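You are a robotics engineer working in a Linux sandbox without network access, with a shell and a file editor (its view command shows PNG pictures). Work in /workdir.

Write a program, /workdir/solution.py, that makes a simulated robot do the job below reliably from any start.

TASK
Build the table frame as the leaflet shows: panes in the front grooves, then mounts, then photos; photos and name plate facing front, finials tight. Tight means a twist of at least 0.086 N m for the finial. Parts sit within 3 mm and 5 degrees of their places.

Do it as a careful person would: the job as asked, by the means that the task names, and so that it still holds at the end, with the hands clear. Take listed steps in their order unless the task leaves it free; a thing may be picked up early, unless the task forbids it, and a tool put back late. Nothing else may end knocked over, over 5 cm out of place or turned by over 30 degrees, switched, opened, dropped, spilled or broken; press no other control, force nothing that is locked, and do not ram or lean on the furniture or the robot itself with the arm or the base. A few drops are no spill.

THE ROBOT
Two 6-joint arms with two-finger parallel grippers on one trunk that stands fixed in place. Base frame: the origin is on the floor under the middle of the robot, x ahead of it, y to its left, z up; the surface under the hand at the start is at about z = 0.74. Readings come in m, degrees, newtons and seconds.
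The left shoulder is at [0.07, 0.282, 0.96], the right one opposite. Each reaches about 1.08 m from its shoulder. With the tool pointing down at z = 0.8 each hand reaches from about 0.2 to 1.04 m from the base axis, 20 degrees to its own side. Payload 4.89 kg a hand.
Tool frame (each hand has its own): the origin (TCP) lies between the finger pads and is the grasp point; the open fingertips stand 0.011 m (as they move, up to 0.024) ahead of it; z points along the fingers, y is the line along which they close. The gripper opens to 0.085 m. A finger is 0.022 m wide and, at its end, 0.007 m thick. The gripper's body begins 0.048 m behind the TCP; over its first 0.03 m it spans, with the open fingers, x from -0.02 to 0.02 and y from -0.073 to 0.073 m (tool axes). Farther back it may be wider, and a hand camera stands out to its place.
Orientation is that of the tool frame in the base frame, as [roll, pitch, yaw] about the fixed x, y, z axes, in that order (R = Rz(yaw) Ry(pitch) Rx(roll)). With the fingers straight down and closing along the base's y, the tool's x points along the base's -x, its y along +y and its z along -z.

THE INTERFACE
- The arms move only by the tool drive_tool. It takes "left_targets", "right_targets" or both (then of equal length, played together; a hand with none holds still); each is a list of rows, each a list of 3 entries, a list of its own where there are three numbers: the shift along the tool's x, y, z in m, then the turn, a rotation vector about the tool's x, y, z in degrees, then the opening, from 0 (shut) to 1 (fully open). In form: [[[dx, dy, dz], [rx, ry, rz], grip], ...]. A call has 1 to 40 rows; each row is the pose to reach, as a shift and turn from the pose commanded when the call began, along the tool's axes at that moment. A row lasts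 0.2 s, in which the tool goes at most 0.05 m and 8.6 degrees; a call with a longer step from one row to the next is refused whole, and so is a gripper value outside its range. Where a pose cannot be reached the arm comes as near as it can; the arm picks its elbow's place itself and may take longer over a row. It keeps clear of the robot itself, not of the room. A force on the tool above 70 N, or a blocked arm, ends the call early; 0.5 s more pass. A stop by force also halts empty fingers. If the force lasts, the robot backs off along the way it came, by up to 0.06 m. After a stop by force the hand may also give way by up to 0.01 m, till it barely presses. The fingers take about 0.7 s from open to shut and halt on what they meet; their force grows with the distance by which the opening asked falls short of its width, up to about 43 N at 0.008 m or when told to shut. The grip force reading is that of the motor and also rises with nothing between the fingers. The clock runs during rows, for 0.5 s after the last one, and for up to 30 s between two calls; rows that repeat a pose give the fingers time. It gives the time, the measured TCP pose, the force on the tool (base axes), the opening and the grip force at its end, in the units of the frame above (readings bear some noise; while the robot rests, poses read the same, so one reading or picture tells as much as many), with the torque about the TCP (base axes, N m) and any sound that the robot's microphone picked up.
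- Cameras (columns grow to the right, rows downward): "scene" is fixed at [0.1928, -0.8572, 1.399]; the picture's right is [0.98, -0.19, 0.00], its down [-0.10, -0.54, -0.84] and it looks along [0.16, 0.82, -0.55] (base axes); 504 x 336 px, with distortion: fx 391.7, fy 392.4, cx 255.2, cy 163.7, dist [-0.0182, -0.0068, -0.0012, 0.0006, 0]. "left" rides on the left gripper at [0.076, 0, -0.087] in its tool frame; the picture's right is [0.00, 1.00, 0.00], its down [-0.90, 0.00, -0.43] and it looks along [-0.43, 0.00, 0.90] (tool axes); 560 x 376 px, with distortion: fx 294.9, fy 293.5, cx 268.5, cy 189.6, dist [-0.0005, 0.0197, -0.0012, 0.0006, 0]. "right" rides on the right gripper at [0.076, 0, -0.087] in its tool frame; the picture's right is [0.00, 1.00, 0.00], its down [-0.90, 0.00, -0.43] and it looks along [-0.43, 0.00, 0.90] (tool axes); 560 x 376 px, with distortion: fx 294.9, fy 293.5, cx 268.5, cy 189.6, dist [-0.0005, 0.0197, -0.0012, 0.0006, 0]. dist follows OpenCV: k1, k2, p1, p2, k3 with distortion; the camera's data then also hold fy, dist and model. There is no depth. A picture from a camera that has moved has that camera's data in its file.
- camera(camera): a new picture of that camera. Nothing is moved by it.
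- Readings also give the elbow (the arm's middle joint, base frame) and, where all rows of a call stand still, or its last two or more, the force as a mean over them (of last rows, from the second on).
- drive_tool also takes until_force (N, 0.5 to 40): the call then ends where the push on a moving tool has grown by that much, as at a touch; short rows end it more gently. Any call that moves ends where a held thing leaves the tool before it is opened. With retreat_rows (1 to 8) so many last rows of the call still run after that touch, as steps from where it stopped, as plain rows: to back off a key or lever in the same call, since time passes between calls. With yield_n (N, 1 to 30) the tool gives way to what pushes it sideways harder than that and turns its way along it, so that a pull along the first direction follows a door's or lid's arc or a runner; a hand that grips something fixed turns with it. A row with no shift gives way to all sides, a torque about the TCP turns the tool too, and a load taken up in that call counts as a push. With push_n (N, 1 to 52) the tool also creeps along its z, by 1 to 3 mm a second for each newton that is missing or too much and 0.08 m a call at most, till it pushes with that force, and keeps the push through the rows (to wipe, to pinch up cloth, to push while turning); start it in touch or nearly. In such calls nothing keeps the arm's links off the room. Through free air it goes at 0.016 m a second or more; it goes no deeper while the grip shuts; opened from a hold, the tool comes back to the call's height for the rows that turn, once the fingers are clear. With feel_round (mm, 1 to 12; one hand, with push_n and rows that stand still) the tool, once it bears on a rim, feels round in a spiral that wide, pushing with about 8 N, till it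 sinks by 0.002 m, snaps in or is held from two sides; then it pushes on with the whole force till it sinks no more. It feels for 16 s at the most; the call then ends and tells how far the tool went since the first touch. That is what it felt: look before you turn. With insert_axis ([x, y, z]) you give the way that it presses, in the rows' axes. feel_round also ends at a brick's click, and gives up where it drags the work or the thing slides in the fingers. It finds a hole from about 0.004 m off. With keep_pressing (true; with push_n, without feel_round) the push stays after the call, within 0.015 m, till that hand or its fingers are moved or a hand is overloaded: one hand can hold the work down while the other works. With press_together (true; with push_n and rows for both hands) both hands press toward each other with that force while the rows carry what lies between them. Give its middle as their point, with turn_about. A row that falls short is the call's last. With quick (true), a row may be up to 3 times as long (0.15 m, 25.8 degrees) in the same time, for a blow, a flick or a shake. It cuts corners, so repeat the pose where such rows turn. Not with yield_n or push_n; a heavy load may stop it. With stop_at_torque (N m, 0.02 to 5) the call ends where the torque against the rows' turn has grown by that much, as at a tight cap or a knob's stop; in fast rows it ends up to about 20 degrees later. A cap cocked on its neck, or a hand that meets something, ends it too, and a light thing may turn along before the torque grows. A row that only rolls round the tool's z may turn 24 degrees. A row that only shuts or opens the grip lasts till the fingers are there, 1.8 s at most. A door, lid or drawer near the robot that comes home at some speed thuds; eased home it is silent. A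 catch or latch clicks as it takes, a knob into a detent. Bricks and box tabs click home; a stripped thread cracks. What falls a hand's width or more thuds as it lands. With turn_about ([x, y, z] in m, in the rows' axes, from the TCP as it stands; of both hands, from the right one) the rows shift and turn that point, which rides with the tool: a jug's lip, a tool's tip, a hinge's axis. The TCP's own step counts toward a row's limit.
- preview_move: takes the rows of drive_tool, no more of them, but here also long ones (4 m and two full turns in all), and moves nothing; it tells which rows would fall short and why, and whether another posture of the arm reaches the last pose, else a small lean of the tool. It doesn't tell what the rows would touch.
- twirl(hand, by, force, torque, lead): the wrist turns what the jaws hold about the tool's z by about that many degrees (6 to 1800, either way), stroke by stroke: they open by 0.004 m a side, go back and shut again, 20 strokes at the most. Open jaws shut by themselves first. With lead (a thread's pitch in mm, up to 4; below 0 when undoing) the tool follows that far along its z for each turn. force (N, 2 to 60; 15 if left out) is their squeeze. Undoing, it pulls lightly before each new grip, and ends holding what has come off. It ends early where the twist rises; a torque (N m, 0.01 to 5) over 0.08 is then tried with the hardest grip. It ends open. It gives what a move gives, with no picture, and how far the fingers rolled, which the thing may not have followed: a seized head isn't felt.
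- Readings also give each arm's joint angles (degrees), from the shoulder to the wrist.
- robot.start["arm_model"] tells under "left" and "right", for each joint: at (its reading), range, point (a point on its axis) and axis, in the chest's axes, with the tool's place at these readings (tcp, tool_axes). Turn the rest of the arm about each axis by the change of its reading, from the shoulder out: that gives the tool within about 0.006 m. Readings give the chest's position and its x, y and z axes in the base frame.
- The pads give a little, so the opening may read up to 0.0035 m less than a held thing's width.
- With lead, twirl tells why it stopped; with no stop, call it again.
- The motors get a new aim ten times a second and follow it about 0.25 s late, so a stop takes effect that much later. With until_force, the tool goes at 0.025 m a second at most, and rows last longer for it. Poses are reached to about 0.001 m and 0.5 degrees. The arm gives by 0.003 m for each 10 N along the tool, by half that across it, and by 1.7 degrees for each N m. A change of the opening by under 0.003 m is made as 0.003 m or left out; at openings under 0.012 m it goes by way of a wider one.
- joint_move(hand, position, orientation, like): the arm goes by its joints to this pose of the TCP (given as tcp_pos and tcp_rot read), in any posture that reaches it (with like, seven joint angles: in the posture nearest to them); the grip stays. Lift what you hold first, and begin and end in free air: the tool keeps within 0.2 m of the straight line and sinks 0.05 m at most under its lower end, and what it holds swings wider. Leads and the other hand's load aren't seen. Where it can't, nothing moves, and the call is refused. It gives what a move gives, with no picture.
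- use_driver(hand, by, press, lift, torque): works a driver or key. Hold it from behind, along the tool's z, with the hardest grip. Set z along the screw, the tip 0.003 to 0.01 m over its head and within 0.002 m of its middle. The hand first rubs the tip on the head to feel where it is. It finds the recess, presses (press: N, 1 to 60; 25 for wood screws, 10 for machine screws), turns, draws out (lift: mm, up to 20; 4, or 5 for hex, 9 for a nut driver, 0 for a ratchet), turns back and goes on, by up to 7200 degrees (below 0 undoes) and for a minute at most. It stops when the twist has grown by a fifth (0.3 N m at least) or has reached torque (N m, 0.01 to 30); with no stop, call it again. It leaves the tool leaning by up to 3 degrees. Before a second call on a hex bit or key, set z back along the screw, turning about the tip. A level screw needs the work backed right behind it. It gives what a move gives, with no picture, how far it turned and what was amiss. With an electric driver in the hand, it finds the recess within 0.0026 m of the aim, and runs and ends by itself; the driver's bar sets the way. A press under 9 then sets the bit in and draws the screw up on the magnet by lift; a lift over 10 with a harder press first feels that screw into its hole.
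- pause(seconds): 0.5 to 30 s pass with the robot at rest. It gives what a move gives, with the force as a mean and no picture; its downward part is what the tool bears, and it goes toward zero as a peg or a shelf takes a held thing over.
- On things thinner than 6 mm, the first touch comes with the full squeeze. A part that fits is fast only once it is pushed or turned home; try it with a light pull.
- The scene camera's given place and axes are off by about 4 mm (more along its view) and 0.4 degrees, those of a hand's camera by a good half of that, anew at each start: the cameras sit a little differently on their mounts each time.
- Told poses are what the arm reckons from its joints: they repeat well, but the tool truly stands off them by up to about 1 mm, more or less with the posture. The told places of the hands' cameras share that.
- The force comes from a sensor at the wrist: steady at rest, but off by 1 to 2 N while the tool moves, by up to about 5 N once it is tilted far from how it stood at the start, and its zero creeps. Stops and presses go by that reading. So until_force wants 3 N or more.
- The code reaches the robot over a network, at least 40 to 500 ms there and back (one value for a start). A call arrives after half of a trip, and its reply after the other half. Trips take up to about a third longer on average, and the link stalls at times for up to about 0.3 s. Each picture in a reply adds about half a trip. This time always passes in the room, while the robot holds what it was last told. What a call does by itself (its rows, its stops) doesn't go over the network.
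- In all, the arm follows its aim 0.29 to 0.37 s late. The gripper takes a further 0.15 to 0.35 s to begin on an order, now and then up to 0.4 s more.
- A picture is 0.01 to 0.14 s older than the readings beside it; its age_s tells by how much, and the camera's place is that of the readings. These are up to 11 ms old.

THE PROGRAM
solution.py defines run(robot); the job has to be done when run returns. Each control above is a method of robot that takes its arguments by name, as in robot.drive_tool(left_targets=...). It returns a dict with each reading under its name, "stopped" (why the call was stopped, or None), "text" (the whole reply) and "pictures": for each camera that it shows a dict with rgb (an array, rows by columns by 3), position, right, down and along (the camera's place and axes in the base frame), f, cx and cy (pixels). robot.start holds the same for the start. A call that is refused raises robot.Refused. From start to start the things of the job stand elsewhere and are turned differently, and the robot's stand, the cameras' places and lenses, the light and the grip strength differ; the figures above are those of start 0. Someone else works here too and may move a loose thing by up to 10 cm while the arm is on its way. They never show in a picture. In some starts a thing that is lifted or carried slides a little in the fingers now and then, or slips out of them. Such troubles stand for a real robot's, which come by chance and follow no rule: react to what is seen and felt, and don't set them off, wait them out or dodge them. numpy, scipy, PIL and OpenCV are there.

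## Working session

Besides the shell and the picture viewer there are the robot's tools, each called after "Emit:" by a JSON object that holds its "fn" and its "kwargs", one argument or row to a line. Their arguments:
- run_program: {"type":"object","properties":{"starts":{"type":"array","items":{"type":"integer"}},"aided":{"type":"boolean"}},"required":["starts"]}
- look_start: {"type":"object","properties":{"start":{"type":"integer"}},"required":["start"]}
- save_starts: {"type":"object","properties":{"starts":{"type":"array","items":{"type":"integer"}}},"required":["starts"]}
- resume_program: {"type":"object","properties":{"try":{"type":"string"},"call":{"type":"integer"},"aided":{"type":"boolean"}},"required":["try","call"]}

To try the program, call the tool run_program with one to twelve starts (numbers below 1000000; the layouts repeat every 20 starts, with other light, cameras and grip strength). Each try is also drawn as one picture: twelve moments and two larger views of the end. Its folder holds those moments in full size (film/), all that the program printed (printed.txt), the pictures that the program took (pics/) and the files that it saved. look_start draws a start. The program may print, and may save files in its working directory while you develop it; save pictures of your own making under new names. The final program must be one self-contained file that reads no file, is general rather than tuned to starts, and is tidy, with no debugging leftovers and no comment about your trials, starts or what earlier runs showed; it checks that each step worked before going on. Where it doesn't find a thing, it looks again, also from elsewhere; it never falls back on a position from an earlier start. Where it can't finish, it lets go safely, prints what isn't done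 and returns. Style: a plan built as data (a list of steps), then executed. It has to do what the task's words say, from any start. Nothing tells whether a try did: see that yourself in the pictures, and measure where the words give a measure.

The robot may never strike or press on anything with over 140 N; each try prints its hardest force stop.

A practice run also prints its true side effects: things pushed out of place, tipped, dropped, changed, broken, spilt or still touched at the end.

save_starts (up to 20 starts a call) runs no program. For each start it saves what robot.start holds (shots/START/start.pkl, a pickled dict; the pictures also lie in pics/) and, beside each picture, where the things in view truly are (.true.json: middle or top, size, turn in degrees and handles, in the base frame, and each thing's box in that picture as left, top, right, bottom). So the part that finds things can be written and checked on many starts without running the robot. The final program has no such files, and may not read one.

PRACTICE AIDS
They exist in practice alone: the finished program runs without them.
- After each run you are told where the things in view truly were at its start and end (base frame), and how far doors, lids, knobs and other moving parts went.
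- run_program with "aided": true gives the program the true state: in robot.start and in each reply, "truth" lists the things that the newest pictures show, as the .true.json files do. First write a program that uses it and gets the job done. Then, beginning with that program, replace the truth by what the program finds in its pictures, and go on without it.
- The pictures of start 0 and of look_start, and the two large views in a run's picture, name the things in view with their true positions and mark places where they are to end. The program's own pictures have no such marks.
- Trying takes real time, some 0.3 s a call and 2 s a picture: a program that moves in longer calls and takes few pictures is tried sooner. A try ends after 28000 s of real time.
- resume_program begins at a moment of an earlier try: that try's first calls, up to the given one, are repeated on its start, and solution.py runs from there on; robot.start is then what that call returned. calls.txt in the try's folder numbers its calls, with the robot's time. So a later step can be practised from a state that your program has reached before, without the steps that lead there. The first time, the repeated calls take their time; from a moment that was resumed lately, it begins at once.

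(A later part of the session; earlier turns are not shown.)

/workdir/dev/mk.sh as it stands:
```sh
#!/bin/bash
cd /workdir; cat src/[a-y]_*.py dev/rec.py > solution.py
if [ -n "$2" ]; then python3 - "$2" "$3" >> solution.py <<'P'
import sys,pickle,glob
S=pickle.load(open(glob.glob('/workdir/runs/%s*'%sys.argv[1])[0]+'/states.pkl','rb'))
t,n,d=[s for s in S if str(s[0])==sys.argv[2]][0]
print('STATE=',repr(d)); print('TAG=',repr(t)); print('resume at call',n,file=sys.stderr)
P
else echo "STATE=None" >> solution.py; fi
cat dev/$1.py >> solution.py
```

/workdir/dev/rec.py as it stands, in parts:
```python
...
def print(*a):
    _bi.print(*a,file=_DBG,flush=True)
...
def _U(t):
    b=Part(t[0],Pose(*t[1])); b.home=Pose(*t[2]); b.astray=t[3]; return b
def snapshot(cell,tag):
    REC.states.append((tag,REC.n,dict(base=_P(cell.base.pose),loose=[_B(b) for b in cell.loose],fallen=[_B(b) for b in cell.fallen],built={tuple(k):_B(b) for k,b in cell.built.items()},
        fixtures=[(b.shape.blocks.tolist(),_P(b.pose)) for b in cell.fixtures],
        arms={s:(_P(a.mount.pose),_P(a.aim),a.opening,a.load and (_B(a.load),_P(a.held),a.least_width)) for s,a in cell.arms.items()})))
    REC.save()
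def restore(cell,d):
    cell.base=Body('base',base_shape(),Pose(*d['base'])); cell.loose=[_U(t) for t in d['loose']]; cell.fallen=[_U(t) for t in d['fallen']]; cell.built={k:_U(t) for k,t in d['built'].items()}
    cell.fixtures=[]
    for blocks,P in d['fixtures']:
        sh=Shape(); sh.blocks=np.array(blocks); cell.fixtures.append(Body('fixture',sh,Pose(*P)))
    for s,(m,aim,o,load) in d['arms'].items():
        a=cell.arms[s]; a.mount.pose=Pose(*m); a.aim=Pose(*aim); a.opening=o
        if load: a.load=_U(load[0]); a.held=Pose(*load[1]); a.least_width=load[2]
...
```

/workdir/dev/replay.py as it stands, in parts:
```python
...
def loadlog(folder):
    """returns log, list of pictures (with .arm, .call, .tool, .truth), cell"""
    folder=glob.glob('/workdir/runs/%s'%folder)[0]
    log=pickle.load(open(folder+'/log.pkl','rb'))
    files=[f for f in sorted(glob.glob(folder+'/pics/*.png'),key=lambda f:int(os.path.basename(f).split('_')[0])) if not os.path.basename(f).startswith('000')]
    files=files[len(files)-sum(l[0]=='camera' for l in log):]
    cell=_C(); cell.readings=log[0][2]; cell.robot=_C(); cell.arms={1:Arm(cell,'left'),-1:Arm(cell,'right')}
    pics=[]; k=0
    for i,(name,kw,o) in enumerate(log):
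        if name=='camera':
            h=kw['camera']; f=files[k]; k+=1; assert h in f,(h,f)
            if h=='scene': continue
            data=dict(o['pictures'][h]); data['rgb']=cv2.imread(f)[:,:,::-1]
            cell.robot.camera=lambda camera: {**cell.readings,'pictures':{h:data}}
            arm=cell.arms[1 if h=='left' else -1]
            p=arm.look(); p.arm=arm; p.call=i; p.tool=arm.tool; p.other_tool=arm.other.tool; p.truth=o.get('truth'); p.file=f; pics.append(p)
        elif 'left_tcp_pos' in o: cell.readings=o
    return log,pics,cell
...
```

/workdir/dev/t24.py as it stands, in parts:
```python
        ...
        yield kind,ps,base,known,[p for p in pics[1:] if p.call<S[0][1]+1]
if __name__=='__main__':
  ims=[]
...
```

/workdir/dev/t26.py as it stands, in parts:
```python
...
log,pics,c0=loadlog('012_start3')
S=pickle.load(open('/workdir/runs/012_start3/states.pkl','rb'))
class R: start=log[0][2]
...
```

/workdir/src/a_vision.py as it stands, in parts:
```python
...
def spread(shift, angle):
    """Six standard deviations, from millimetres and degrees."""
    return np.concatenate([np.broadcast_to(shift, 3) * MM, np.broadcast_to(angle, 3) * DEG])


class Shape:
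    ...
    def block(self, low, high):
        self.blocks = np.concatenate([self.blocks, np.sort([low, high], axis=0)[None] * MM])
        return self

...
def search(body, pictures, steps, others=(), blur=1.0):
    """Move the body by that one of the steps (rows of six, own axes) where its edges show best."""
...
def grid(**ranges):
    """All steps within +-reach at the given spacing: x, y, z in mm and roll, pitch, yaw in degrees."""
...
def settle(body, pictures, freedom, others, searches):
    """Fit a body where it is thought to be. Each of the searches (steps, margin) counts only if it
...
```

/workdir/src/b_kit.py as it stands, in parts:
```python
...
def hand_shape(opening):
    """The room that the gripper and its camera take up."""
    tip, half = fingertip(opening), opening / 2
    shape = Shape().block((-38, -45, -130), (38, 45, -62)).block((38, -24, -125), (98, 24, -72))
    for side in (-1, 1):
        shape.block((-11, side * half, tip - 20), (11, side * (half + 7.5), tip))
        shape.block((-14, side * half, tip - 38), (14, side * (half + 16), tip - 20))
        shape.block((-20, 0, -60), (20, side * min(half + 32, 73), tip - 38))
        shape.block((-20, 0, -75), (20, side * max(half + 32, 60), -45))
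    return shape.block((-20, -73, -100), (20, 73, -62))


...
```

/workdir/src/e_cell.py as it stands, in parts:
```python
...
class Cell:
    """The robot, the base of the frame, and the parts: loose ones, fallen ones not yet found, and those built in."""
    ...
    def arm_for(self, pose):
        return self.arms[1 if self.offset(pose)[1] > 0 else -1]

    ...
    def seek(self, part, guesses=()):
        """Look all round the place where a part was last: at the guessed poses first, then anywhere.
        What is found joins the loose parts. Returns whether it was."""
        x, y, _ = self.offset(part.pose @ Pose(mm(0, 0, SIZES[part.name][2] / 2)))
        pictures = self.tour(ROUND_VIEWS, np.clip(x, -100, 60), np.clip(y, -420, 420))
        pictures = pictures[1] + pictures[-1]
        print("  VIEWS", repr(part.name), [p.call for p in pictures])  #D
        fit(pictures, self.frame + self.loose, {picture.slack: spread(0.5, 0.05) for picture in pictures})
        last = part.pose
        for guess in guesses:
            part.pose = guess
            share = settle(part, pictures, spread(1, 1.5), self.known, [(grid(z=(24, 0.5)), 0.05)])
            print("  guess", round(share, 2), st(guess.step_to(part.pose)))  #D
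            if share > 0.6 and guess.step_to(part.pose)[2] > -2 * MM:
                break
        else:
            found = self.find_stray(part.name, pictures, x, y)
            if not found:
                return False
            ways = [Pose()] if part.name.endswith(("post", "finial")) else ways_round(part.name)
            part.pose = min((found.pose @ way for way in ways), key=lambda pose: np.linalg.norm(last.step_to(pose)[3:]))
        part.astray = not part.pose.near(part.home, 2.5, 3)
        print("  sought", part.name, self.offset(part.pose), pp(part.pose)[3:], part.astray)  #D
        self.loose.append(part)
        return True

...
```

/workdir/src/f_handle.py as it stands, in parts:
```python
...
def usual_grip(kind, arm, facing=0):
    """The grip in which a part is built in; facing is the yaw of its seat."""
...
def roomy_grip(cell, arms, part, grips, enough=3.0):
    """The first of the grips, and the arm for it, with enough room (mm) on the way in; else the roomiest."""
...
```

View /workdir/v/a.png

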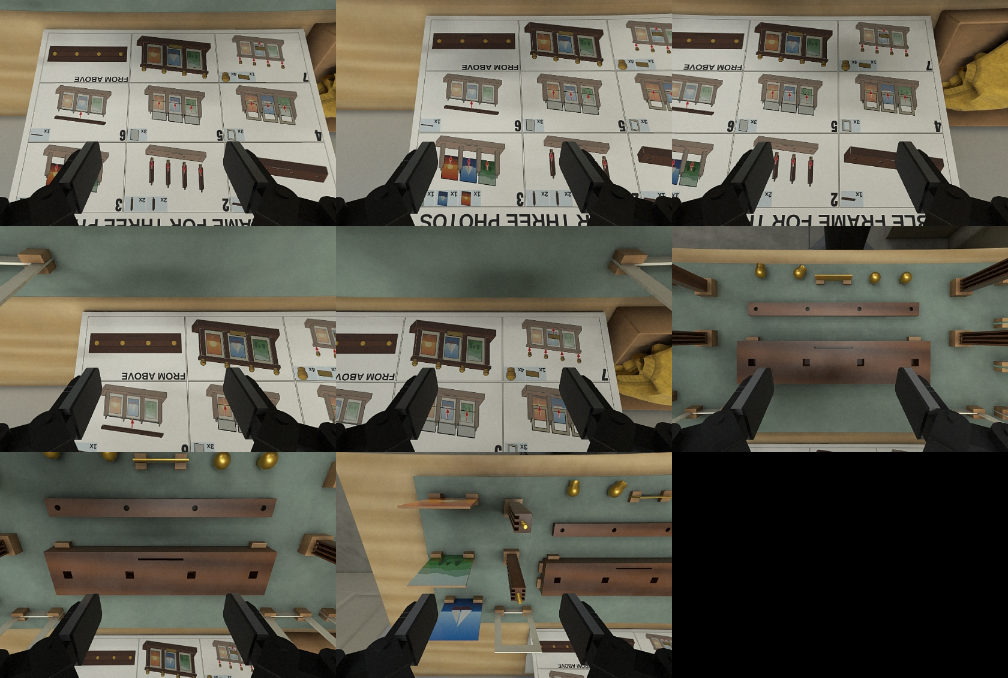

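```bash
cd /workdir; ls shots | tr '\n' ' '; python3 - <<'E'
import cv2,glob,numpy as np
ims=[]
for s in range(20):
    f=glob.glob(f'shots/{s}/pics/*scene.png')
    if not f: continue
    im=cv2.imread(f[0])
    ims.append(cv2.resize(im[70:230,330:500],None,fx=1.9,fy=1.9,interpolation=cv2.INTER_CUBIC))
while len(ims)%5: ims.append(ims[0]*0)
cv2.imwrite('v/a.png',np.vstack([np.hstack(ims[i:i+5]) for i in range(0,len(ims),5)]))
E
```

```text
0 1 10 11 12 13 14 15 16 17 18 19 2 3 4 5 6 7 8 9 
```

View /workdir/v/a.png

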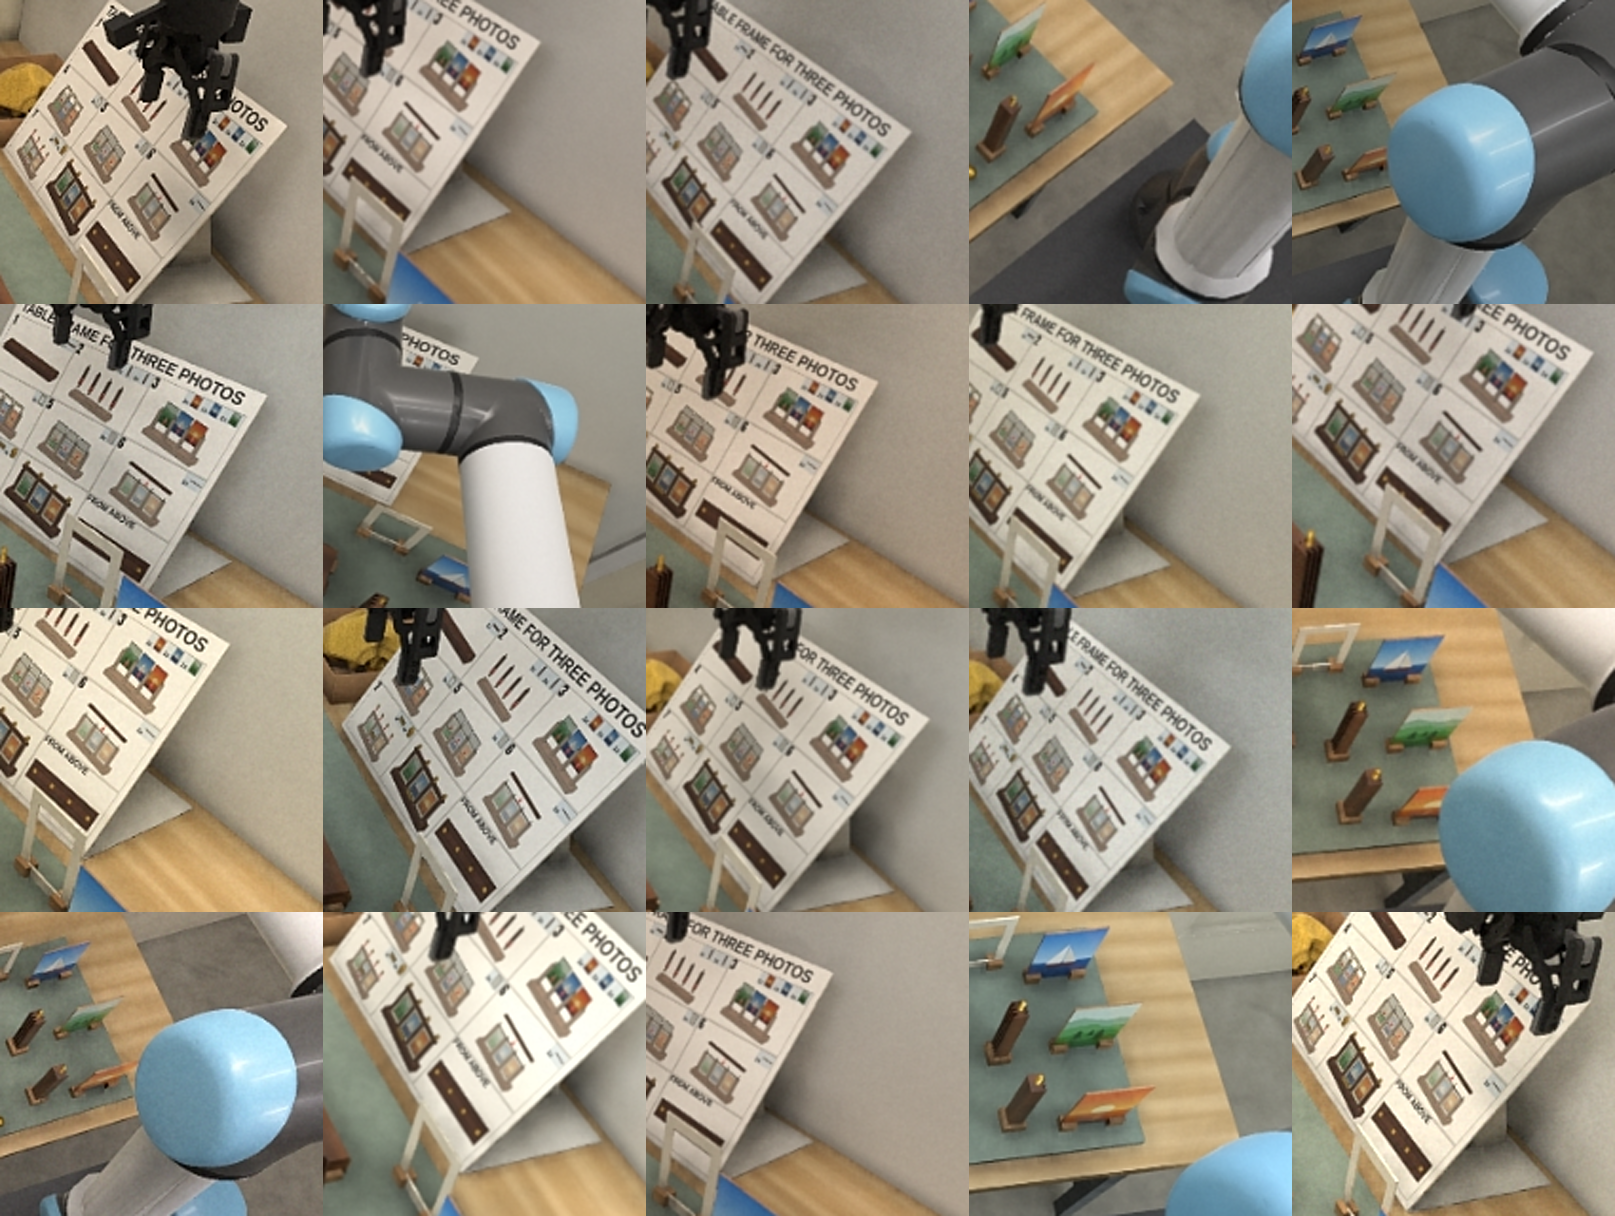

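```bash
cd /workdir; python3 - <<'E'
import re
p='src/b_kit.py'; s=open(p).read()
s=s.replace("shape.block((-20, 0, -60), (20, side * min(half + 32, 73), tip - 38))","shape.block((-20, side * min(half, 8), -60), (20, side * min(half + 32, 73), tip - 38))")
open(p,'w').write(s)
p='src/e_cell.py'; s=open(p).read()
s=s.replace("""            share = settle(part, pictures, spread(1, 1.5), self.known, [(grid(z=(24, 0.5)), 0.05)])
""","""            searches = [(grid(z=(24, 0.5)), 0.05), (grid(x=(3, 1), y=(5, 1), pitch=(4, 0.5)), 0.05)]
            share = settle(part, pictures, spread(1, 1.5), self.known, searches)
""")
open(p,'w').write(s)
E
cat > dev/t27.py <<'E'
exec(open('/workdir/dev/replay.py').read())
import types
REC=types.SimpleNamespace(n=0)
src=open('/workdir/dev/rec.py').read()
exec(src[src.index('def _U('):src.index('def snapshot')]); exec(src[src.index('def restore'):src.index('_seek=')])
def load(run,tag):
    f=glob.glob('/workdir/runs/%s'%run)[0]
    S=pickle.load(open(f+'/states.pkl','rb')); t,n,d=[s for s in S if str(s[0])==str(tag)][0]
    log=pickle.load(open(f+'/log.pkl','rb'))
    o=[l[2] for l in log[:n+1] if 'left_tcp_pos' in l[2]][-1]
    cell=Cell(types.SimpleNamespace(start=o)); restore(cell,d); return cell
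if __name__=='__main__':
    cell=load('013_start1','survey')
    for p in cell.loose:
        arm=cell.arm_for(p.pose)
        try: roomy_grip(cell,[arm],p,[usual_grip(p.name,arm)],enough=9)
        except Missing as e: print(p.name,e)
E
python3 dev/t27.py
```

```text
  room 5.0 left [  0.     0.   120.   127.28 127.28   0.  ] (38, 22.4) [ 0. -0. -1.]
  room 5.0 left [  0.     0.   120.   127.28 127.28   0.  ] (38, 22.4) [ 0. -0. -1.]
  room 8.6 left [  0.     0.   135.01 127.28 127.28   0.  ] (20, 2.6) [ 0. -0. -1.]
  room 8.6 left [  0.     0.   135.01 127.28 127.28   0.  ] (20, 2.6) [ 0. -0. -1.]
  room 8.6 left [  0.     0.   135.01 127.28 127.28   0.  ] (20, 2.6) [ 0. -0. -1.]
  room 8.6 left [  0.     0.   135.01 127.28 127.28   0.  ] (20, 2.6) [ 0. -0. -1.]
  room 8.6 left [  0.     0.   135.01 127.28 127.28   0.  ] (20, 2.6) [ 0. -0. -1.]
  room 5.0 right [   0.      0.    120.    127.28 -127.28   -0.  ] (38, 22.4) [ 0.  0. -1.]
  room 5.0 right [   0.      0.    120.    127.28 -127.28   -0.  ] (38, 22.4) [ 0. -0. -1.]
  room 8.5 right [   0.      0.    128.01  127.28 -127.28   -0.  ] (20, 2.6) [ 0. -0. -1.]
  room 8.5 right [   0.      0.    128.01  127.28 -127.28   -0.  ] (20, 2.6) [ 0. -0. -1.]
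  room 8.5 right [   0.      0.    128.01  127.28 -127.28   -0.  ] (20, 2.6) [ 0. -0. -1.]
  room 8.6 right [   0.      0.    135.01  127.28 -127.28   -0.  ] (20, 2.6) [ 0. -0. -1.]
finial the finial lies where the fingers cannot get at it
finial the finial lies where the fingers cannot get at it
  room 9.0 right [   0.      0.     15.21  127.28 -127.28   -0.  ] (34, 21) [-0.  0. -1.]
finial the finial lies where the fingers cannot get at it
  room 4.9 right [   0.      0.     26.63  127.28 -127.28   -0.  ] (36, 26) [ 0. -0. -1.]
  room 7.5 right [ -6.24   0.    31.45   0.   158.     0.  ] (85, 70) [ 0.37 -0.   -0.93]
```

```bash
cd /workdir; cat > dev/slips.py <<'E'
import pickle,glob,sys,numpy as np
np.set_printoptions(precision=1,suppress=True,linewidth=200)
for f in sorted(glob.glob('/workdir/runs/%s*/log.pkl'%(sys.argv[1] if len(sys.argv)>1 else ''))):
    log=pickle.load(open(f,'rb'))
    for i,(name,kw,o) in enumerate(log):
        if 'left the tool' in (o.get('stopped') or '') or 'left the tool' in o.get('text',''):
            h='left' if '(left hand)' in o['text'] else 'right'
            # find the grip
            j=i
            while j>0:
                n,k,oo=log[j]
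                if n=='drive_tool' and h+'_targets' in k and k[h+'_targets'][0][2]>0: break
                j-=1
            g=[l for l in log[j+1:i+1] if l[0]=='drive_tool' and h+'_targets' in l[1]]
            if not g: continue
            p0=np.array(g[0][2][h+'_tcp_pos']); p1=np.array(o[h+'_tcp_pos'])
            print(f.split('/')[-2],i,h,'w',g[0][2][h+'_gripper_width'],'from',p0*1000,'moved',(p1-p0)*1000,'dt',round(o['clock']-g[0][2]['clock'],1),'calls',len(g),o['stopped'][:20], 'thud' in o['text'])
E
python3 dev/slips.py
```

```text
Traceback (most recent call last):
  File "/workdir/dev/slips.py", line 6, in <module>
    if 'left the tool' in (o.get('stopped') or '') or 'left the tool' in o.get('text',''):
                           ^^^^^
AttributeError: 'list' object has no attribute 'get'
```

```bash
cd /workdir; sed -i "s|    log=pickle.load(open(f,'rb'))|    log=pickle.load(open(f,'rb'))\n    if not isinstance(log[0][2],dict) or f<'/workdir/runs/005': continue|" dev/slips.py; python3 dev/slips.py
```

```text
Traceback (most recent call last):
  File "/workdir/dev/slips.py", line 5, in <module>
    if not isinstance(log[0][2],dict) or f<'/workdir/runs/005': continue
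                      ~~~~~~^^^
KeyError: 2
```

```bash
cd /workdir; sed -i "s|if not isinstance(log\[0\]\[2\],dict) or f<'/workdir/runs/005': continue|if f<'/workdir/runs/007': continue|" dev/slips.py; python3 dev/slips.py
```

```text
011_start0 356 left w 0.0022 from [302.1 315.5 887.9] moved [ 151.5 -467.5  188.5] dt 6.7 calls 3 stopped in row 20 (l True
011_start4 406 left w 0.0203 from [294.3  43.4 782.2] moved [ 0.3  0.  70. ] dt 1.8 calls 2 stopped in row 6 (le False
011_start5 149 right w 0.0029 from [ 416.6 -421.7  880.2] moved [ 0.3 -0.3 29.8] dt 1.5 calls 2 stopped in row 5 (ri False
011_start9 260 right w 0.0023 from [ 562.1 -290.7  886.6] moved [  0.    0.8 172.9] dt 3.0 calls 3 stopped in row 5 (ri False
012_start2 99 left w 0.0224 from [417.2 149.3 892. ] moved [-0.4 -0.1 40.4] dt 1.9 calls 2 stopped in row 5 (le False
013_start10 382 left w 0.0024 from [561.3 195.2 886.7] moved [ 0.1  0.2 39.7] dt 1.9 calls 2 stopped in row 5 (le False
```

```bash
cd /workdir; dev/mk.sh e9; echo "SEED=0; SKIP=(15,16,17); RATE=lambda i: 0.45 if 4<=i<13 else 0.7" >> solution.py; python3 -m py_compile solution.py
```

```text
(no output)
```

Emit:
{"fn": "run_program", "kwargs": {
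  "starts": [15,16,17,18,19,2],
  "aided": true
}}

```text
start 15: the program ran to its end; ended at 307 s after 159 calls; force stops 0; side effects: none; picture: runs/014_start15/film.png
truly, at the start (base frame, m): end post middle [0.317, 0.15, 0.835], turned -90.0 degrees; double grooved post middle [0.417, 0.15, 0.835], turned -90.0 degrees; double grooved post middle [0.417, -0.35, 0.835], turned -90.0 degrees; end post middle [0.317, -0.35, 0.835], turned -90.0 degrees; small pane middle [0.302, 0.265, 0.815], turned -90.0 degrees; small window mount middle [0.562, 0.265, 0.815], turned -90.0 degrees; hill photo middle [0.417, -0.472, 0.815], turned -90.0 degrees; small pane middle [0.387, 0.265, 0.815], turned -90.0 degrees; small window mount middle [0.562, 0.145, 0.815], turned -90.0 degrees; boat photo middle [0.532, -0.458, 0.815], turned -90.0 degrees; small pane middle [0.472, 0.265, 0.815], turned -90.0 degrees; small window mount middle [0.562, -0.34, 0.815], turned -90.0 degrees; sunset photo middle [0.302, -0.458, 0.815], turned -90.0 degrees; top rail middle [0.359, -0.1, 0.758], turned -90.0 degrees; name plate middle [0.299, -0.1, 0.767], turned -90.0 degrees; finial middle [0.297, 0.09, 0.762], turned 98.0 degrees
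truly, at the end (base frame, m): end post middle [0.317, 0.15, 0.835], turned -90.0 degrees; double grooved post middle [0.417, 0.15, 0.835], turned -90.0 degrees; double grooved post middle [0.495, -0.381, 0.763], turned 6.0 degrees; end post middle [0.317, -0.35, 0.835], turned -90.0 degrees; small pane middle [0.302, 0.265, 0.815], turned -90.0 degrees; small window mount middle [0.562, 0.265, 0.815], turned -90.0 degrees; hill photo middle [0.417, -0.472, 0.815], turned -90.0 degrees; small pane middle [0.387, 0.265, 0.815], turned -90.0 degrees; small window mount middle [0.562, 0.145, 0.815], turned -90.0 degrees; boat photo middle [0.532, -0.458, 0.815], turned -90.0 degrees; small pane middle [0.472, 0.265, 0.815], turned -90.0 degrees; small window mount middle [0.562, -0.34, 0.815], turned -90.0 degrees; sunset photo middle [0.302, -0.458, 0.815], turned -90.0 degrees; top rail middle [0.359, -0.1, 0.758], turned -90.0 degrees; name plate middle [0.299, -0.1, 0.767], turned -90.0 degrees; finial middle [0.297, 0.09, 0.762], turned 98.0 degrees

start 16: the program ran to its end; ended at 1981 s after 897 calls; force stops 0; side effects: tf finial2 on the floor; picture: runs/014_start16/film.png
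truly, at the start (base frame, m): end post middle [0.317, 0.2, 0.835], turned -90.0 degrees; double grooved post middle [0.417, 0.2, 0.835], turned -90.0 degrees; double grooved post middle [0.417, -0.3, 0.835], turned -90.0 degrees; end post middle [0.317, -0.3, 0.835], turned -90.0 degrees; small pane middle [0.302, 0.315, 0.815], turned -90.0 degrees; small window mount middle [0.562, 0.315, 0.815], turned -90.0 degrees; hill photo middle [0.417, -0.422, 0.815], turned -90.0 degrees; small pane middle [0.387, 0.315, 0.815], turned -90.0 degrees; small window mount middle [0.562, 0.195, 0.815], turned -90.0 degrees; boat photo middle [0.532, -0.408, 0.815], turned -90.0 degrees; small pane middle [0.472, 0.315, 0.815], turned -90.0 degrees; small window mount middle [0.562, -0.29, 0.815], turned -90.0 degrees; sunset photo middle [0.302, -0.408, 0.815], turned -90.0 degrees; top rail middle [0.381, -0.082, 0.758], turned 85.0 degrees; name plate middle [0.299, -0.05, 0.767], turned -90.0 degrees; finial middle [0.288, 0.134, 0.762], turned 137.0 degrees
truly, at the end (base frame, m): end post middle [0.462, 0.102, 0.845], turned -90.0 degrees; double grooved post middle [0.462, 0.0, 0.845], turned -90.0 degrees; double grooved post middle [0.462, -0.1, 0.845], turned 90.0 degrees; end post middle [0.462, -0.202, 0.845], turned 90.0 degrees; small pane middle [0.455, -0.151, 0.845], turned -90.0 degrees; small window mount middle [0.462, -0.151, 0.845], turned -90.0 degrees; small pane middle [0.39, 0.053, 0.77], turned -180.0 degrees; small pane middle [0.456, 0.052, 0.845], turned -89.0 degrees; small window mount middle [0.496, -0.286, 0.771], turned -90.0 degrees; sunset photo middle [0.468, -0.151, 0.845], turned -90.0 degrees; top rail middle [0.462, -0.05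, 0.916], turned 90.0 degrees; finial middle [0.287, 0.134, 0.763], turned 137.0 degrees; finial middle [-0.186, 0.5, 0.011], turned -143.0 degrees; finial middle [0.299, -0.13, 0.765], turned -90.0 degrees; finial middle [0.299, -0.19, 0.765], turned -90.0 degrees

start 17: the program ran to its end; ended at 1392 s after 718 calls; force stops 0; side effects: none; picture: runs/014_start17/film.png
truly, at the start (base frame, m): end post middle [0.317, 0.2, 0.835], turned -90.0 degrees; double grooved post middle [0.417, 0.2, 0.835], turned -90.0 degrees; double grooved post middle [0.417, -0.3, 0.835], turned -90.0 degrees; end post middle [0.317, -0.3, 0.835], turned -90.0 degrees; small pane middle [0.302, 0.315, 0.815], turned -90.0 degrees; small window mount middle [0.562, 0.315, 0.815], turned -90.0 degrees; hill photo middle [0.417, -0.422, 0.815], turned -90.0 degrees; small pane middle [0.387, 0.315, 0.815], turned -90.0 degrees; small window mount middle [0.562, 0.195, 0.815], turned -90.0 degrees; boat photo middle [0.532, -0.408, 0.815], turned -90.0 degrees; small pane middle [0.472, 0.315, 0.815], turned -90.0 degrees; small window mount middle [0.562, -0.29, 0.815], turned -90.0 degrees; sunset photo middle [0.302, -0.408, 0.815], turned -90.0 degrees; top rail middle [0.359, -0.05, 0.758], turned -90.0 degrees; name plate middle [0.299, -0.05, 0.767], turned -90.0 degrees; finial middle [0.299, 0.09, 0.765], turned -90.0 degrees
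truly, at the end (base frame, m): end post middle [0.462, 0.102, 0.845], turned -87.0 degrees; double grooved post middle [0.566, 0.024, 0.762], turned -88.0 degrees; double grooved post middle [0.462, -0.1, 0.845], turned 90.0 degrees; end post middle [0.462, -0.202, 0.845], turned 90.0 degrees; small pane middle [0.455, -0.152, 0.845], turned -90.0 degrees; small window mount middle [0.462, -0.152, 0.845], turned -90.0 degrees; hill photo middle [0.479, 0.053, 0.845], turned -76.0 degrees; small pane middle [0.407, 0.074, 0.775], turned -180.0 degrees; small window mount middle [0.471, 0.017, 0.926], turned -82.0 degrees; boat photo middle [0.554, 0.469, 0.741], turned -35.0 degrees; small pane middle [0.471, 0.012, 0.923], turned -84.0 degrees; small window mount middle [0.56, -0.395, 0.796], turned -178.0 degrees; sunset photo middle [0.469, -0.151, 0.845], turned -90.0 degrees; top rail middle [0.462, -0.051, 0.916], turned -90.0 degrees; name plate middle [0.299, -0.05, 0.767], turned -90.0 degrees; finial middle [0.299, 0.09, 0.765], turned -90.0 degrees

start 18: the program ran to its end; ended at 1468 s after 632 calls; force stops 0; side effects: none; picture: runs/014_start18/film.png
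truly, at the start (base frame, m): end post middle [0.317, 0.2, 0.835], turned -90.0 degrees; double grooved post middle [0.417, 0.2, 0.835], turned -90.0 degrees; double grooved post middle [0.417, -0.3, 0.835], turned -90.0 degrees; end post middle [0.317, -0.3, 0.835], turned -90.0 degrees; small pane middle [0.302, 0.315, 0.815], turned -90.0 degrees; small window mount middle [0.562, 0.315, 0.815], turned -90.0 degrees; hill photo middle [0.417, -0.422, 0.815], turned -90.0 degrees; small pane middle [0.387, 0.315, 0.815], turned -90.0 degrees; small window mount middle [0.562, 0.195, 0.815], turned -90.0 degrees; boat photo middle [0.532, -0.408, 0.815], turned -90.0 degrees; small pane middle [0.472, 0.315, 0.815], turned -90.0 degrees; small window mount middle [0.562, -0.29, 0.815], turned -90.0 degrees; sunset photo middle [0.302, -0.408, 0.815], turned -90.0 degrees; top rail middle [0.389, -0.044, 0.758], turned 89.0 degrees; name plate middle [0.299, -0.05, 0.767], turned -90.0 degrees; finial middle [0.288, 0.075, 0.762], turned -121.0 degrees
truly, at the end (base frame, m): end post middle [0.462, 0.102, 0.845], turned -89.0 degrees; double grooved post middle [0.461, -0.002, 0.865], turned -88.0 degrees; double grooved post middle [0.462, -0.102, 0.845], turned 91.0 degrees; end post middle [0.462, -0.202, 0.845], turned 90.0 degrees; small pane middle [0.302, 0.315, 0.815], turned -90.0 degrees; small window mount middle [0.562, 0.315, 0.815], turned -90.0 degrees; hill photo middle [0.468, 0.052, 0.845], turned -91.0 degrees; small pane middle [0.387, 0.315, 0.815], turned -90.0 degrees; small window mount middle [0.562, 0.189, 0.815], turned -90.0 degrees; boat photo middle [0.462, -0.052, 0.864], turned -90.0 degrees; small pane middle [0.472, 0.315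, 0.815], turned -90.0 degrees; small window mount middle [0.595, -0.311, 0.753], turned -42.0 degrees; sunset photo middle [0.469, -0.152, 0.846], turned -90.0 degrees; top rail middle [0.389, -0.044, 0.758], turned 89.0 degrees; name plate middle [0.299, -0.05, 0.767], turned -90.0 degrees; finial middle [0.288, 0.075, 0.762], turned -121.0 degrees

start 19: the program ran to its end; ended at 1455 s after 694 calls; force stops 0; side effects: none; picture: runs/014_start19/film.png
truly, at the start (base frame, m): end post middle [0.317, 0.2, 0.835], turned -90.0 degrees; double grooved post middle [0.417, 0.2, 0.835], turned -90.0 degrees; double grooved post middle [0.417, -0.3, 0.835], turned -90.0 degrees; end post middle [0.317, -0.3, 0.835], turned -90.0 degrees; small pane middle [0.302, 0.315, 0.815], turned -90.0 degrees; small window mount middle [0.562, 0.315, 0.815], turned -90.0 degrees; hill photo middle [0.417, -0.422, 0.815], turned -90.0 degrees; small pane middle [0.387, 0.315, 0.815], turned -90.0 degrees; small window mount middle [0.562, 0.195, 0.815], turned -90.0 degrees; boat photo middle [0.532, -0.408, 0.815], turned -90.0 degrees; small pane middle [0.472, 0.315, 0.815], turned -90.0 degrees; small window mount middle [0.562, -0.29, 0.815], turned -90.0 degrees; sunset photo middle [0.302, -0.408, 0.815], turned -90.0 degrees; top rail middle [0.361, -0.009, 0.758], turned -86.0 degrees; name plate middle [0.299, -0.05, 0.767], turned -90.0 degrees; finial middle [0.294, 0.163, 0.762], turned -175.0 degrees
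truly, at the end (base frame, m): end post middle [0.462, 0.102, 0.845], turned -90.0 degrees; double grooved post middle [0.465, -0.001, 0.865], turned -78.0 degrees; double grooved post middle [0.462, -0.202, 0.845], turned 90.0 degrees; end post middle [0.304, -0.295, 0.845], turned -91.0 degrees; small pane middle [0.302, 0.315, 0.815], turned -90.0 degrees; small window mount middle [0.462, -0.149, 0.845], turned -89.0 degrees; hill photo middle [0.47, 0.052, 0.845], turned -89.0 degrees; small pane middle [0.414, 0.224, 0.771], turned -175.0 degrees; small window mount middle [0.463, 0.052, 0.845], turned -89.0 degrees; boat photo middle [0.579, -0.059, 0.753], turned 90.0 degrees; small pane middle [0.456, 0.052, 0.845], turned -90.0 degrees; small window mount middle [0.582, -0.301, 0.763], turned -56.0 degrees; sunset photo middle [0.469, -0.151, 0.845], turned -90.0 degrees; top rail middle [0.361, -0.009, 0.758], turned -86.0 degrees; name plate middle [0.299, -0.05, 0.767], turned -90.0 degrees; finial middle [0.294, 0.163, 0.762], turned -175.0 degrees

start 2: the program ran to its end; ended at 2015 s after 816 calls; force stops 0; side effects: none; picture: runs/014_start2/film.png
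truly, at the start (base frame, m): end post middle [0.317, 0.15, 0.835], turned -90.0 degrees; double grooved post middle [0.417, 0.15, 0.835], turned -90.0 degrees; double grooved post middle [0.417, -0.35, 0.835], turned -90.0 degrees; end post middle [0.317, -0.35, 0.835], turned -90.0 degrees; small pane middle [0.302, 0.265, 0.815], turned -90.0 degrees; small window mount middle [0.562, 0.265, 0.815], turned -90.0 degrees; hill photo middle [0.417, -0.472, 0.815], turned -90.0 degrees; small pane middle [0.387, 0.265, 0.815], turned -90.0 degrees; small window mount middle [0.562, 0.145, 0.815], turned -90.0 degrees; boat photo middle [0.532, -0.458, 0.815], turned -90.0 degrees; small pane middle [0.472, 0.265, 0.815], turned -90.0 degrees; small window mount middle [0.562, -0.34, 0.815], turned -90.0 degrees; sunset photo middle [0.302, -0.458, 0.815], turned -90.0 degrees; top rail middle [0.359, -0.1, 0.758], turned -90.0 degrees; name plate middle [0.299, -0.1, 0.767], turned -90.0 degrees; finial middle [0.299, 0.04, 0.765], turned -90.0 degrees
truly, at the end (base frame, m): end post middle [0.462, 0.052, 0.845], turned -90.0 degrees; double grooved post middle [0.462, -0.05, 0.845], turned -89.0 degrees; double grooved post middle [0.462, -0.151, 0.845], turned -90.0 degrees; end post middle [0.462, -0.252, 0.845], turned 90.0 degrees; small pane middle [0.302, 0.265, 0.815], turned -90.0 degrees; small window mount middle [0.462, -0.201, 0.845], turned -90.0 degrees; hill photo middle [0.468, 0.001, 0.845], turned -90.0 degrees; small pane middle [0.416, 0.002, 0.803], turned 90.0 degrees; small window mount middle [0.462, 0.002, 0.845], turned -90.0 degrees; boat photo middle [0.469, -0.101, 0.845], turned -90.0 degrees; small pane middle [0.455, 0.001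, 0.845], turned -90.0 degrees; small window mount middle [0.592, -0.213, 0.753], turned -1.0 degrees; sunset photo middle [0.469, -0.201, 0.845], turned -90.0 degrees; top rail middle [0.359, -0.1, 0.758], turned -90.0 degrees; name plate middle [0.299, -0.1, 0.767], turned -90.0 degrees; finial middle [0.299, 0.04, 0.765], turned -90.0 degrees
```

```bash
cd /workdir; cat > dev/dbg.sh <<'E'
#!/bin/bash
# show only the steps in which something happened
python3 - "$@" <<'P'
import sys,glob,re
for pat in sys.argv[1:]:
  for d in sorted(glob.glob('/workdir/runs/'+pat)):
    print('==',d.split('/')[-1])
    blocks=re.split(r'(?m)^(?=STEP)',open(d+'/dbg.txt').read())
    for b in blocks:
        if re.search(r'VIEWS|Traceback|GAVE|Stopping|\d: ',b):
            for l in b.splitlines():
                if re.match(r'  (steady|lower|twirl|on stud|found|gripped|VIEWS)',l) or 'twist at' in l or ('probe' in l and 'False' in l): continue
                l=re.sub(r'(\.\d)\d+(?=[ \],])',lambda m:m.group(0) if abs(1)and len(m.group(0))<4 and l.split()[0] in('locate','guess','watch','confirm','inspect','examine','finials') else m.group(1),l)
                print(re.sub(r' +',' ',l)[:170])
P
E
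chmod +x dev/dbg.sh; dev/dbg.sh 014_start15 014_start16
```

```text
== 014_start15
STEP 0 double post 2 [12] 53
 inspect double post 0.76 [ -44.5 -250.07 -9.86] [ 0.33 -0.02 -0.04 -0. -0. 0.03]
 room 3.0 right [ 0. 0. 120. 127.2 -127.2 -0. ] (38, 22.4) [ 0. -0. -1.]
 take double post 22.4 [-0.1 0.3 -0.1 -0. 0.5 0.0] [-0.3 0. 0.5] 23.1
 #62 drive r t=138 [ 454.9 -184.4 1103.1] [179.7, -0.3, -89.8] F [0.0, -0.1, -0.3] w 0.0 heard: thud
 DROP double post [ -7.6 -84.4 201.1]
double post 3: dropped
double post 3: the left arm did not get where it was sent (it fell short)
double post 3: the left arm did not get where it was sent (it fell short)
double post 3: the left arm did not get where it was sent (it fell short)
double post 3: the left arm did not get where it was sent (it fell short)
double post 3: the left arm did not get where it was sent (it fell short)
double post 3: the left arm did not get where it was sent (it fell short)
double post 3: the left arm did not get where it was sent (it fell short)
 GAVE UP the double post could not be fitted in 8 attempts
== 014_start16
STEP 0 double post 2 [12] 53
 inspect double post 0.73 [ -44.68 -250.17 -9.62] [ 0.27 -0.06 0.12 -0. -0. -0.29]
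 room 3.0 right [ 0. 0. 120. 127.2 -127.2 -0. ] (38, 22.4) [ 0. -0. -1.]
 take double post 22.4 [ 0.1 -0.3 -0.6 0.0 -0.3 0.1] [-0.1 -0.1 0.1] 22.9
 #62 drive r t=135 [ 453.9 -133.1 1103.4] [180.0, 0.4, -89.6] F [-0.7, 0.0, -0.6] w 0.0 heard: thud
 DROP double post [ -8.1 -82.8 200.8]
double post 3: dropped
 guess 0.28 [-3.41 -1.07 0.12 -0.01 -3.78 -0.02]
 guess 0.2 [-0.11 -0.25 0.02 -0.11 0.1 0.09]
 locate double post 80 [1.01 1.01 0.99 0.99 0.96 0.96] [ 433.32 -193.82 790.86 -19.76 115.92 115.23]
 sought double post [ -28.8 -143.9 9.0] [-19.7 115.9 115.2] True
 room 3.0 right [ 0. 24.8 24. 69.2 69.2 -69.2] (34, 22.4) [ 0.3 -0.0 -0.9]
 take double post 25.2 [-0.2 -0.5 -0.9 0.1 0.1 -0.1 ] [-2.1 0.1 3.4] 22.8
 lifted 97 22.7 [-0.9 -0.4 -0.3] [ 0.7 -28.5 -75.1 0.1 0.1 -0.1 ]
 watch 0.73 [-0. 2.74 0.27 -0.5 0.1 -0.01] 22.7 101
 watch 0.49 [ 0.04 -0.03 0.02 0.3 0.21 -0.07] 22.7 106
 examine [0. 0. 0. 0. 0. 0. 0. 0.] [ 23.94 0.04 23.18 -69.63 -69.36 68.83]
 hand over [ 0. 0. 120. 127.2 127.2 0. ] (38, 22.4) [ 422.1 -91.8 1125.9 -100.7 101.2 41.7]
 take double post 22.7 [-0.3 0.2 -0.4 0.1 -0.5 -0.0] [-0.7 0.8 1.6] 22.7
 watch 0.76 [ 0.14 -0.8 0.73 0.19 -0.06 -0.04] 22.7 122
 confirm double post 0.79 [-0.13 0.09 -0.14 0. 0.02 -0.2 ] 135 311.6
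STEP 1 end post 3 [8] 135
 inspect end post 0.77 [-144.48 -249.94 -9.95] [ 0.47 0.06 -0.13 -0. -0. 0.59]
 room 3.0 right [ 0. 0. 120. 127.2 127.2 0. ] (38, 22.4) [ 0. -0. -1.]
 take end post 22.7 [ 0.4 -0.5 0.2 -0.0 0.2 -0.2] [-0.1 0. -0.3] 23.1
 #145 drive r t=337 [ 329.7 -290.9 1103.1] [179.9, 0.0, 106.0] F [-0.6, -0.4, -1.1] w 0.0 heard: thud
 DROP end post [-132.0 -241.6 201.4]
end post 4: dropped
 guess 0.29 [-4.3 -3.3 0.3 -0.11 -0.83 0.19]
 guess 0.21 [-0.02 0.29 0.32 0.11 -0.03 0.04]
 locate end post 80 [1.19 1.12 1.1 1.05 1.04 1.01] [ 310.51 -271.83 776.1 -103.83 -36.69 -100.89]
 sought end post [-151.6 -221.8 -5.7] [-103.8 -36.6 -100.8] True
 room 3.0 right [ 18.1 0. 24. -0. -90. -0. ] (32, 20.0) [-0.0 0.0 -1. ]
 take end post 19.9 [-0.4 0.5 -0.1 0.0 -0.1 0.0] [-1. 0. -0.1] 22.6
 lifted 169 19.9 [-0.5 0.6 -1.8] [ -0.8 -3.2 -79.8 0.0 -0.2 0.0]
 watch 0.74 [0.52 0.15 1.25 0.03 0.39 0.09] 19.9 173
 watch 0.83 [ 0.16 -0.14 -0.57 -0.17 -0.16 0.29] 19.9 178
 examine [0. 0. 0. 0. 0. 0. 0. 0.] [-22.84 0.02 17.69 0.19 90.38 0.4 ]
 hand over [ 0. 0. 120. 127.2 -127.2 0. ] (38, 22.4) [ 422.0 -90.3 1123.6 -100.8 -101.1 -41.6]
 take end post 22.7 [-0.1 -0.5 0.2 0.0 0.0 -0.4] [-1.5 0.7 1.3] 23.0
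 watch 0.74 [-0.47 -0.05 -0.74 0.05 0.17 0.03] 22.7 194
 confirm end post 0.74 [ 0.13 -0.05 0.01 -0.02 0.05 -0.07] 209 491.6
STEP 3 end post 0 [20] 233
 inspect end post 0.91 [-145.07 249.79 -9.99] [-0.2 -0.23 -0.13 0. 0. -0.43]
 room 3.0 left [ 0. 0. 120. 127.2 127.2 0. ] (38, 22.4) [ 0. -0. -1.]
 take end post 22.4 [ 0.5 -0.0 -0.3 0.2 0. 0.1] [ 0.3 -0.1 -0.2] 23.4
 DROP end post [ 0.0 152.2 31.3]
end post 1: dropped
 guess 0.84 [ 0.08 0.2 0.08 0.09 -0.02 -0.09]
 sought end post [ 0.0 152. 0.0] [ 0.0 -0.0 -0.0] True
STEP 4 hill photo 0 [15] 260
 inspect hill photo 0.83 [ -44.47 -371.98 -30.26] [ 0.38 0.28 -0.47 -0. -0. 0.16]
 room 3.0 right [ 0. 0. 128.0 127.2 -127.2 -0. ] (20, 2.6) [ 0. -0. -1.]
 take hill photo 2.8 [-0.2 0.3 -0.3 -0.0 0.1 -0.0] [-0.7 -0.3 -0.6] 18.3
 #270 drive r t=611 [ 450.8 -105.6 1091.7] [179.9, -0.1, -89.7] F [-0.8, -0.4, -0.4] w 0.0 heard: thud
 DROP hill photo [-11.4 -55.9 181.4]
hill photo 1: dropped
 guess 0.4 [-0.08 -0.14 -0.06 0.36 -0.01 0.07]
 guess 0.28 [-0.03 -0.5 -0.12 -0.08 0.01 -0.09]
 locate hill photo 80 [1.55 1.04 0.89 0.85 0.85 0.8 ] [ 372.8 -210.57 773.35 74.65 -74.83 88.9 ]
 sought hill photo [ -89.3 -160.6 -8.5 ] [ 67.1 67.0 -47.4] True
 room 3.0 right [ -15.9 26.7 137.9 -116.4 96.8 -67.8 ] (21, 2.6) [-0.2 0.6 -0.7]
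 take hill photo 8.1 [ 0.3 0.7 0.1 -0.4 0.2 0. ] [-0.4 0. -0.2] 22.7
 lifted 305 3.5 [ 0. 0.2 -2.3] [-18.3 50.7 -59.3 -0.1 0.2 0. ]
 watch 0.89 [ -0.34 -18.84 -0.86 -7.76 0.14 -0.04] 2.8 309
 watch 0.84 [-0.43 0.14 0.13 0.16 0.16 0.14] 2.8 314
 examine [ 0.16 1.09 -0.16 -1.09] [ -18.44 0.77 149.09 -117.72 118.04 -18.6 ]
 hand over [ 0. -51.4 63.5 -69.2 -69.2 -69.2] (15, 2.6) [ 422.2 -90.9 1167.0 -106.5 106.6 34.8]
 take hill photo 3.1 [-0.1 0.2 -0.2 0.0 0.0 -0.1] [-0.8 0.4 0.5] 18.2
 hand over [ 0. 0. 128.0 127.2 -127.2 -0. ] (20, 2.6) [ 421.9 -8.7 1147.3 100.8 -100.7 41.8]
 take hill photo 2.8 [ 0.4 0.2 -0.4 -0.0 -0.0 0.0] [-0.3 0.3 -1.1] 17.6
 watch 0.92 [ 0.13 -0.8 -0.13 -0.17 -0.08 0.06] 2.8 341
 confirm hill photo 0.94 [ 0.31 0.37 0.12 0.09 -0. -0.15] 354 817.5
STEP 8 mount 1 [8] 429
 inspect mount 0.87 [ 100.41 -240.33 -29.87] [ 0.07 -0.07 0.2 -0. -0. -0.2 ]
 room 3.0 right [ 0. 0. 135.0 127.2 -127.2 -0. ] (20, 2.6) [ 0. 0. -1.]
 take mount 2.5 [-0.0 -0.3 -0.2 0.0 0.1 -0.2] [-0.9 -1. 0.1] 17.2
 #439 drive r t=993 [ 548.7 -256.4 1098.6] [180.0, 0.1, -89.8] F [-0.2, -0.3, -0.8] w 0.0 heard: thud
 DROP mount [ 86.5 -206.1 181.5]
mount 2: dropped
 guess 0.63 [ 0.68 1.85 0.18 -0.13 2.79 0.12]
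 sought mount [0.5 1.8 0.1] [-0.1 2.7 0.2 ] True
STEP 11 pane 1 [14] 506
 inspect pane 0.71 [-74.95 365.08 -29.73] [-0.14 -0.13 0.07 -0. -0. -0.01]
 room 3.0 left [ 0. 0. 135.0 127.2 127.2 0. ] (20, 2.6) [ 0. -0. -1.]
 take pane 2.5 [-0.0 0.0 0.2 -0.0 -0.3 -0.0] [ 0.1 0.8 -0.4] 17.3
 #516 drive l t=1145 [ 434.5 58.5 1096.3] [-179.9, 0.2, 90.1] F [0.1, 0.3, -0.9] w 0.0 heard: thud
 DROP pane [-27.6 108.6 179.6]
pane 2: dropped
 guess 0.39 [ 0.09 0.38 -0.4 0.2 0.05 -0.04]
 guess 0.2 [ 0.28 0.8 0.38 0.42 -0.16 0. ]
 locate pane 80 [1.23 1.16 1.14 1.09 1.09 1.01] [ 426.01 106.82 792.89 27.88 -111.38 111.53]
 sought pane [-35.8 156.7 11.0] [ 87.9 22.0 -22.2] True
 GAVE UP the pane lies where the fingers cannot get at it
STEP 14 finial 1 [16] 595
 inspect finial 0.13 [-155.87 84.42 -19.56] [ 7. 3.96 -5.24 -125.83 3.15 125.83]
finial 2: the finial is no longer where it was
 inspect finial 0.77 [-84.9 36.27 -14.22] [-0.54 0.31 0.21 0. 0. -0. ]
 room 3.0 left [ 0. 0. 15.2 31.2 177.2 0. ] (34, 21) [ 0. 0. -1.]
 take finial 20.4 [-0.1 0.1 -0.3 -0.2 -0. 0.2 ] [ 0.3 0.6 -0.5] 22.9
 #627 drive l t=1395 [462.2 0.8 994.8] [-179.7, 0.1, 90.0] F [0.0, -0.1, -0.9] w 0.0 heard: thud
 DROP finial [ 0.1 50.9 197.3]
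finial 2: dropped
finial 2: the left arm did not get where it was sent (it fell short)
finial 2: the left arm did not get where it was sent (it fell short)
finial 2: the left arm did not get where it was sent (it fell short)
finial 2: the left arm did not get where it was sent (it fell short)
finial 2: the left arm did not get where it was sent (it fell short)
finial 2: the left arm did not get where it was sent (it fell short)
 GAVE UP the finial could not be fitted in 8 attempts
STEP 18 name plate 0 [10] 659
 inspect name plate 0.82 [-163.25 -0. -29.98] [-0.15 -0.01 -0.05 0. -0. -0.14]
 room 3.0 left [ -6.2 0. 31.4 0. 158. 0. ] (85, 70) [ 0.3 0. -0.9]
 take name plate 70.0 [-0.2 0.1 0.2 -0.3 0.1 0.1] [1.5 0.6 0.2] 22.7
 DROP name plate [-27.7 -1.4 12.4]
name plate 1: dropped
 guess 0.53 [ 0.05 -0.11 -14.62 -0.08 -0.06 0. ]
 guess 0.35 [ 0.17 -0.03 -0.15 -0.65 -0.17 0.03]
 locate name plate 80 [1.56 1.22 1.14 0.85 0.84 0.82] [405.69 -32.05 771.5 61.86 46.85 -31.98]
 sought name plate [-56.3 17.8 -10.3] [ 61.8 46.8 -31.9] True
 room 1.8 left [-20.4 -10.2 15. -55.5 87.2 -87.2] (34, 30.0) [ 0.2 -0.1 -0.9]
 take name plate 30.0 [-2.3 1.2 1.0 -0.1 0.0 -0.2] [0.7 0.7 0.4] 23.0
 lifted 704 30.0 [ 0.8 1.3 -1. ] [-13.7 -17.6 -75.2 -0.1 0.0 -0.2]
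 watch 0.89 [-0.38 0.71 -0.03 0.53 -0.01 -1.87] 30.0 708
 watch 0.88 [ 0.2 -0.25 0.17 0.04 0.5 0.16] 30.0 713
 examine [ 0.07 0.04 0.47 -0.05] [-15.97 14.87 12.77 56.52 -85.39 86.73]
name plate 1: the name plate cannot be passed to the other hand
 watch 0.87 [-0.45 -0.5 0.07 0.03 0.21 0.01] 30.0 722
 watch 0.8 [ 1.74 0.18 -0.15 -0.14 -0.34 -1.7 ] 30.0 727
 examine [ 0.4 -0.04 0.04 0.02] [-16.61 -15.2 14.18 -55.86 -87.98 -86.69]
name plate 1: the name plate cannot be passed to the other hand
 guess 0.55 [-3.06 -2.7 -0.24 -0.49 -4.46 -0.12]
 guess 0.91 [ 0.04 -0.05 0.12 0.17 0.67 -0.07]
 sought name plate [-163.2 -0.0 -29.8] [ 0.1 0.6 -0.0] False
 inspect name plate 0.33 [-161.57 -0.23 -29.82] [ 1.63 -0.17 0.06 0. 0. -2.66]
name plate 1: the name plate is no longer where it was
name plate 1: the left arm did not get where it was sent (it fell short)
name plate 1: the left arm did not get where it was sent (it fell short)
name plate 1: the left arm did not get where it was sent (it fell short)
name plate 1: the left arm did not get where it was sent (it fell short)
 GAVE UP the name plate could not be fitted in 8 attempts
```

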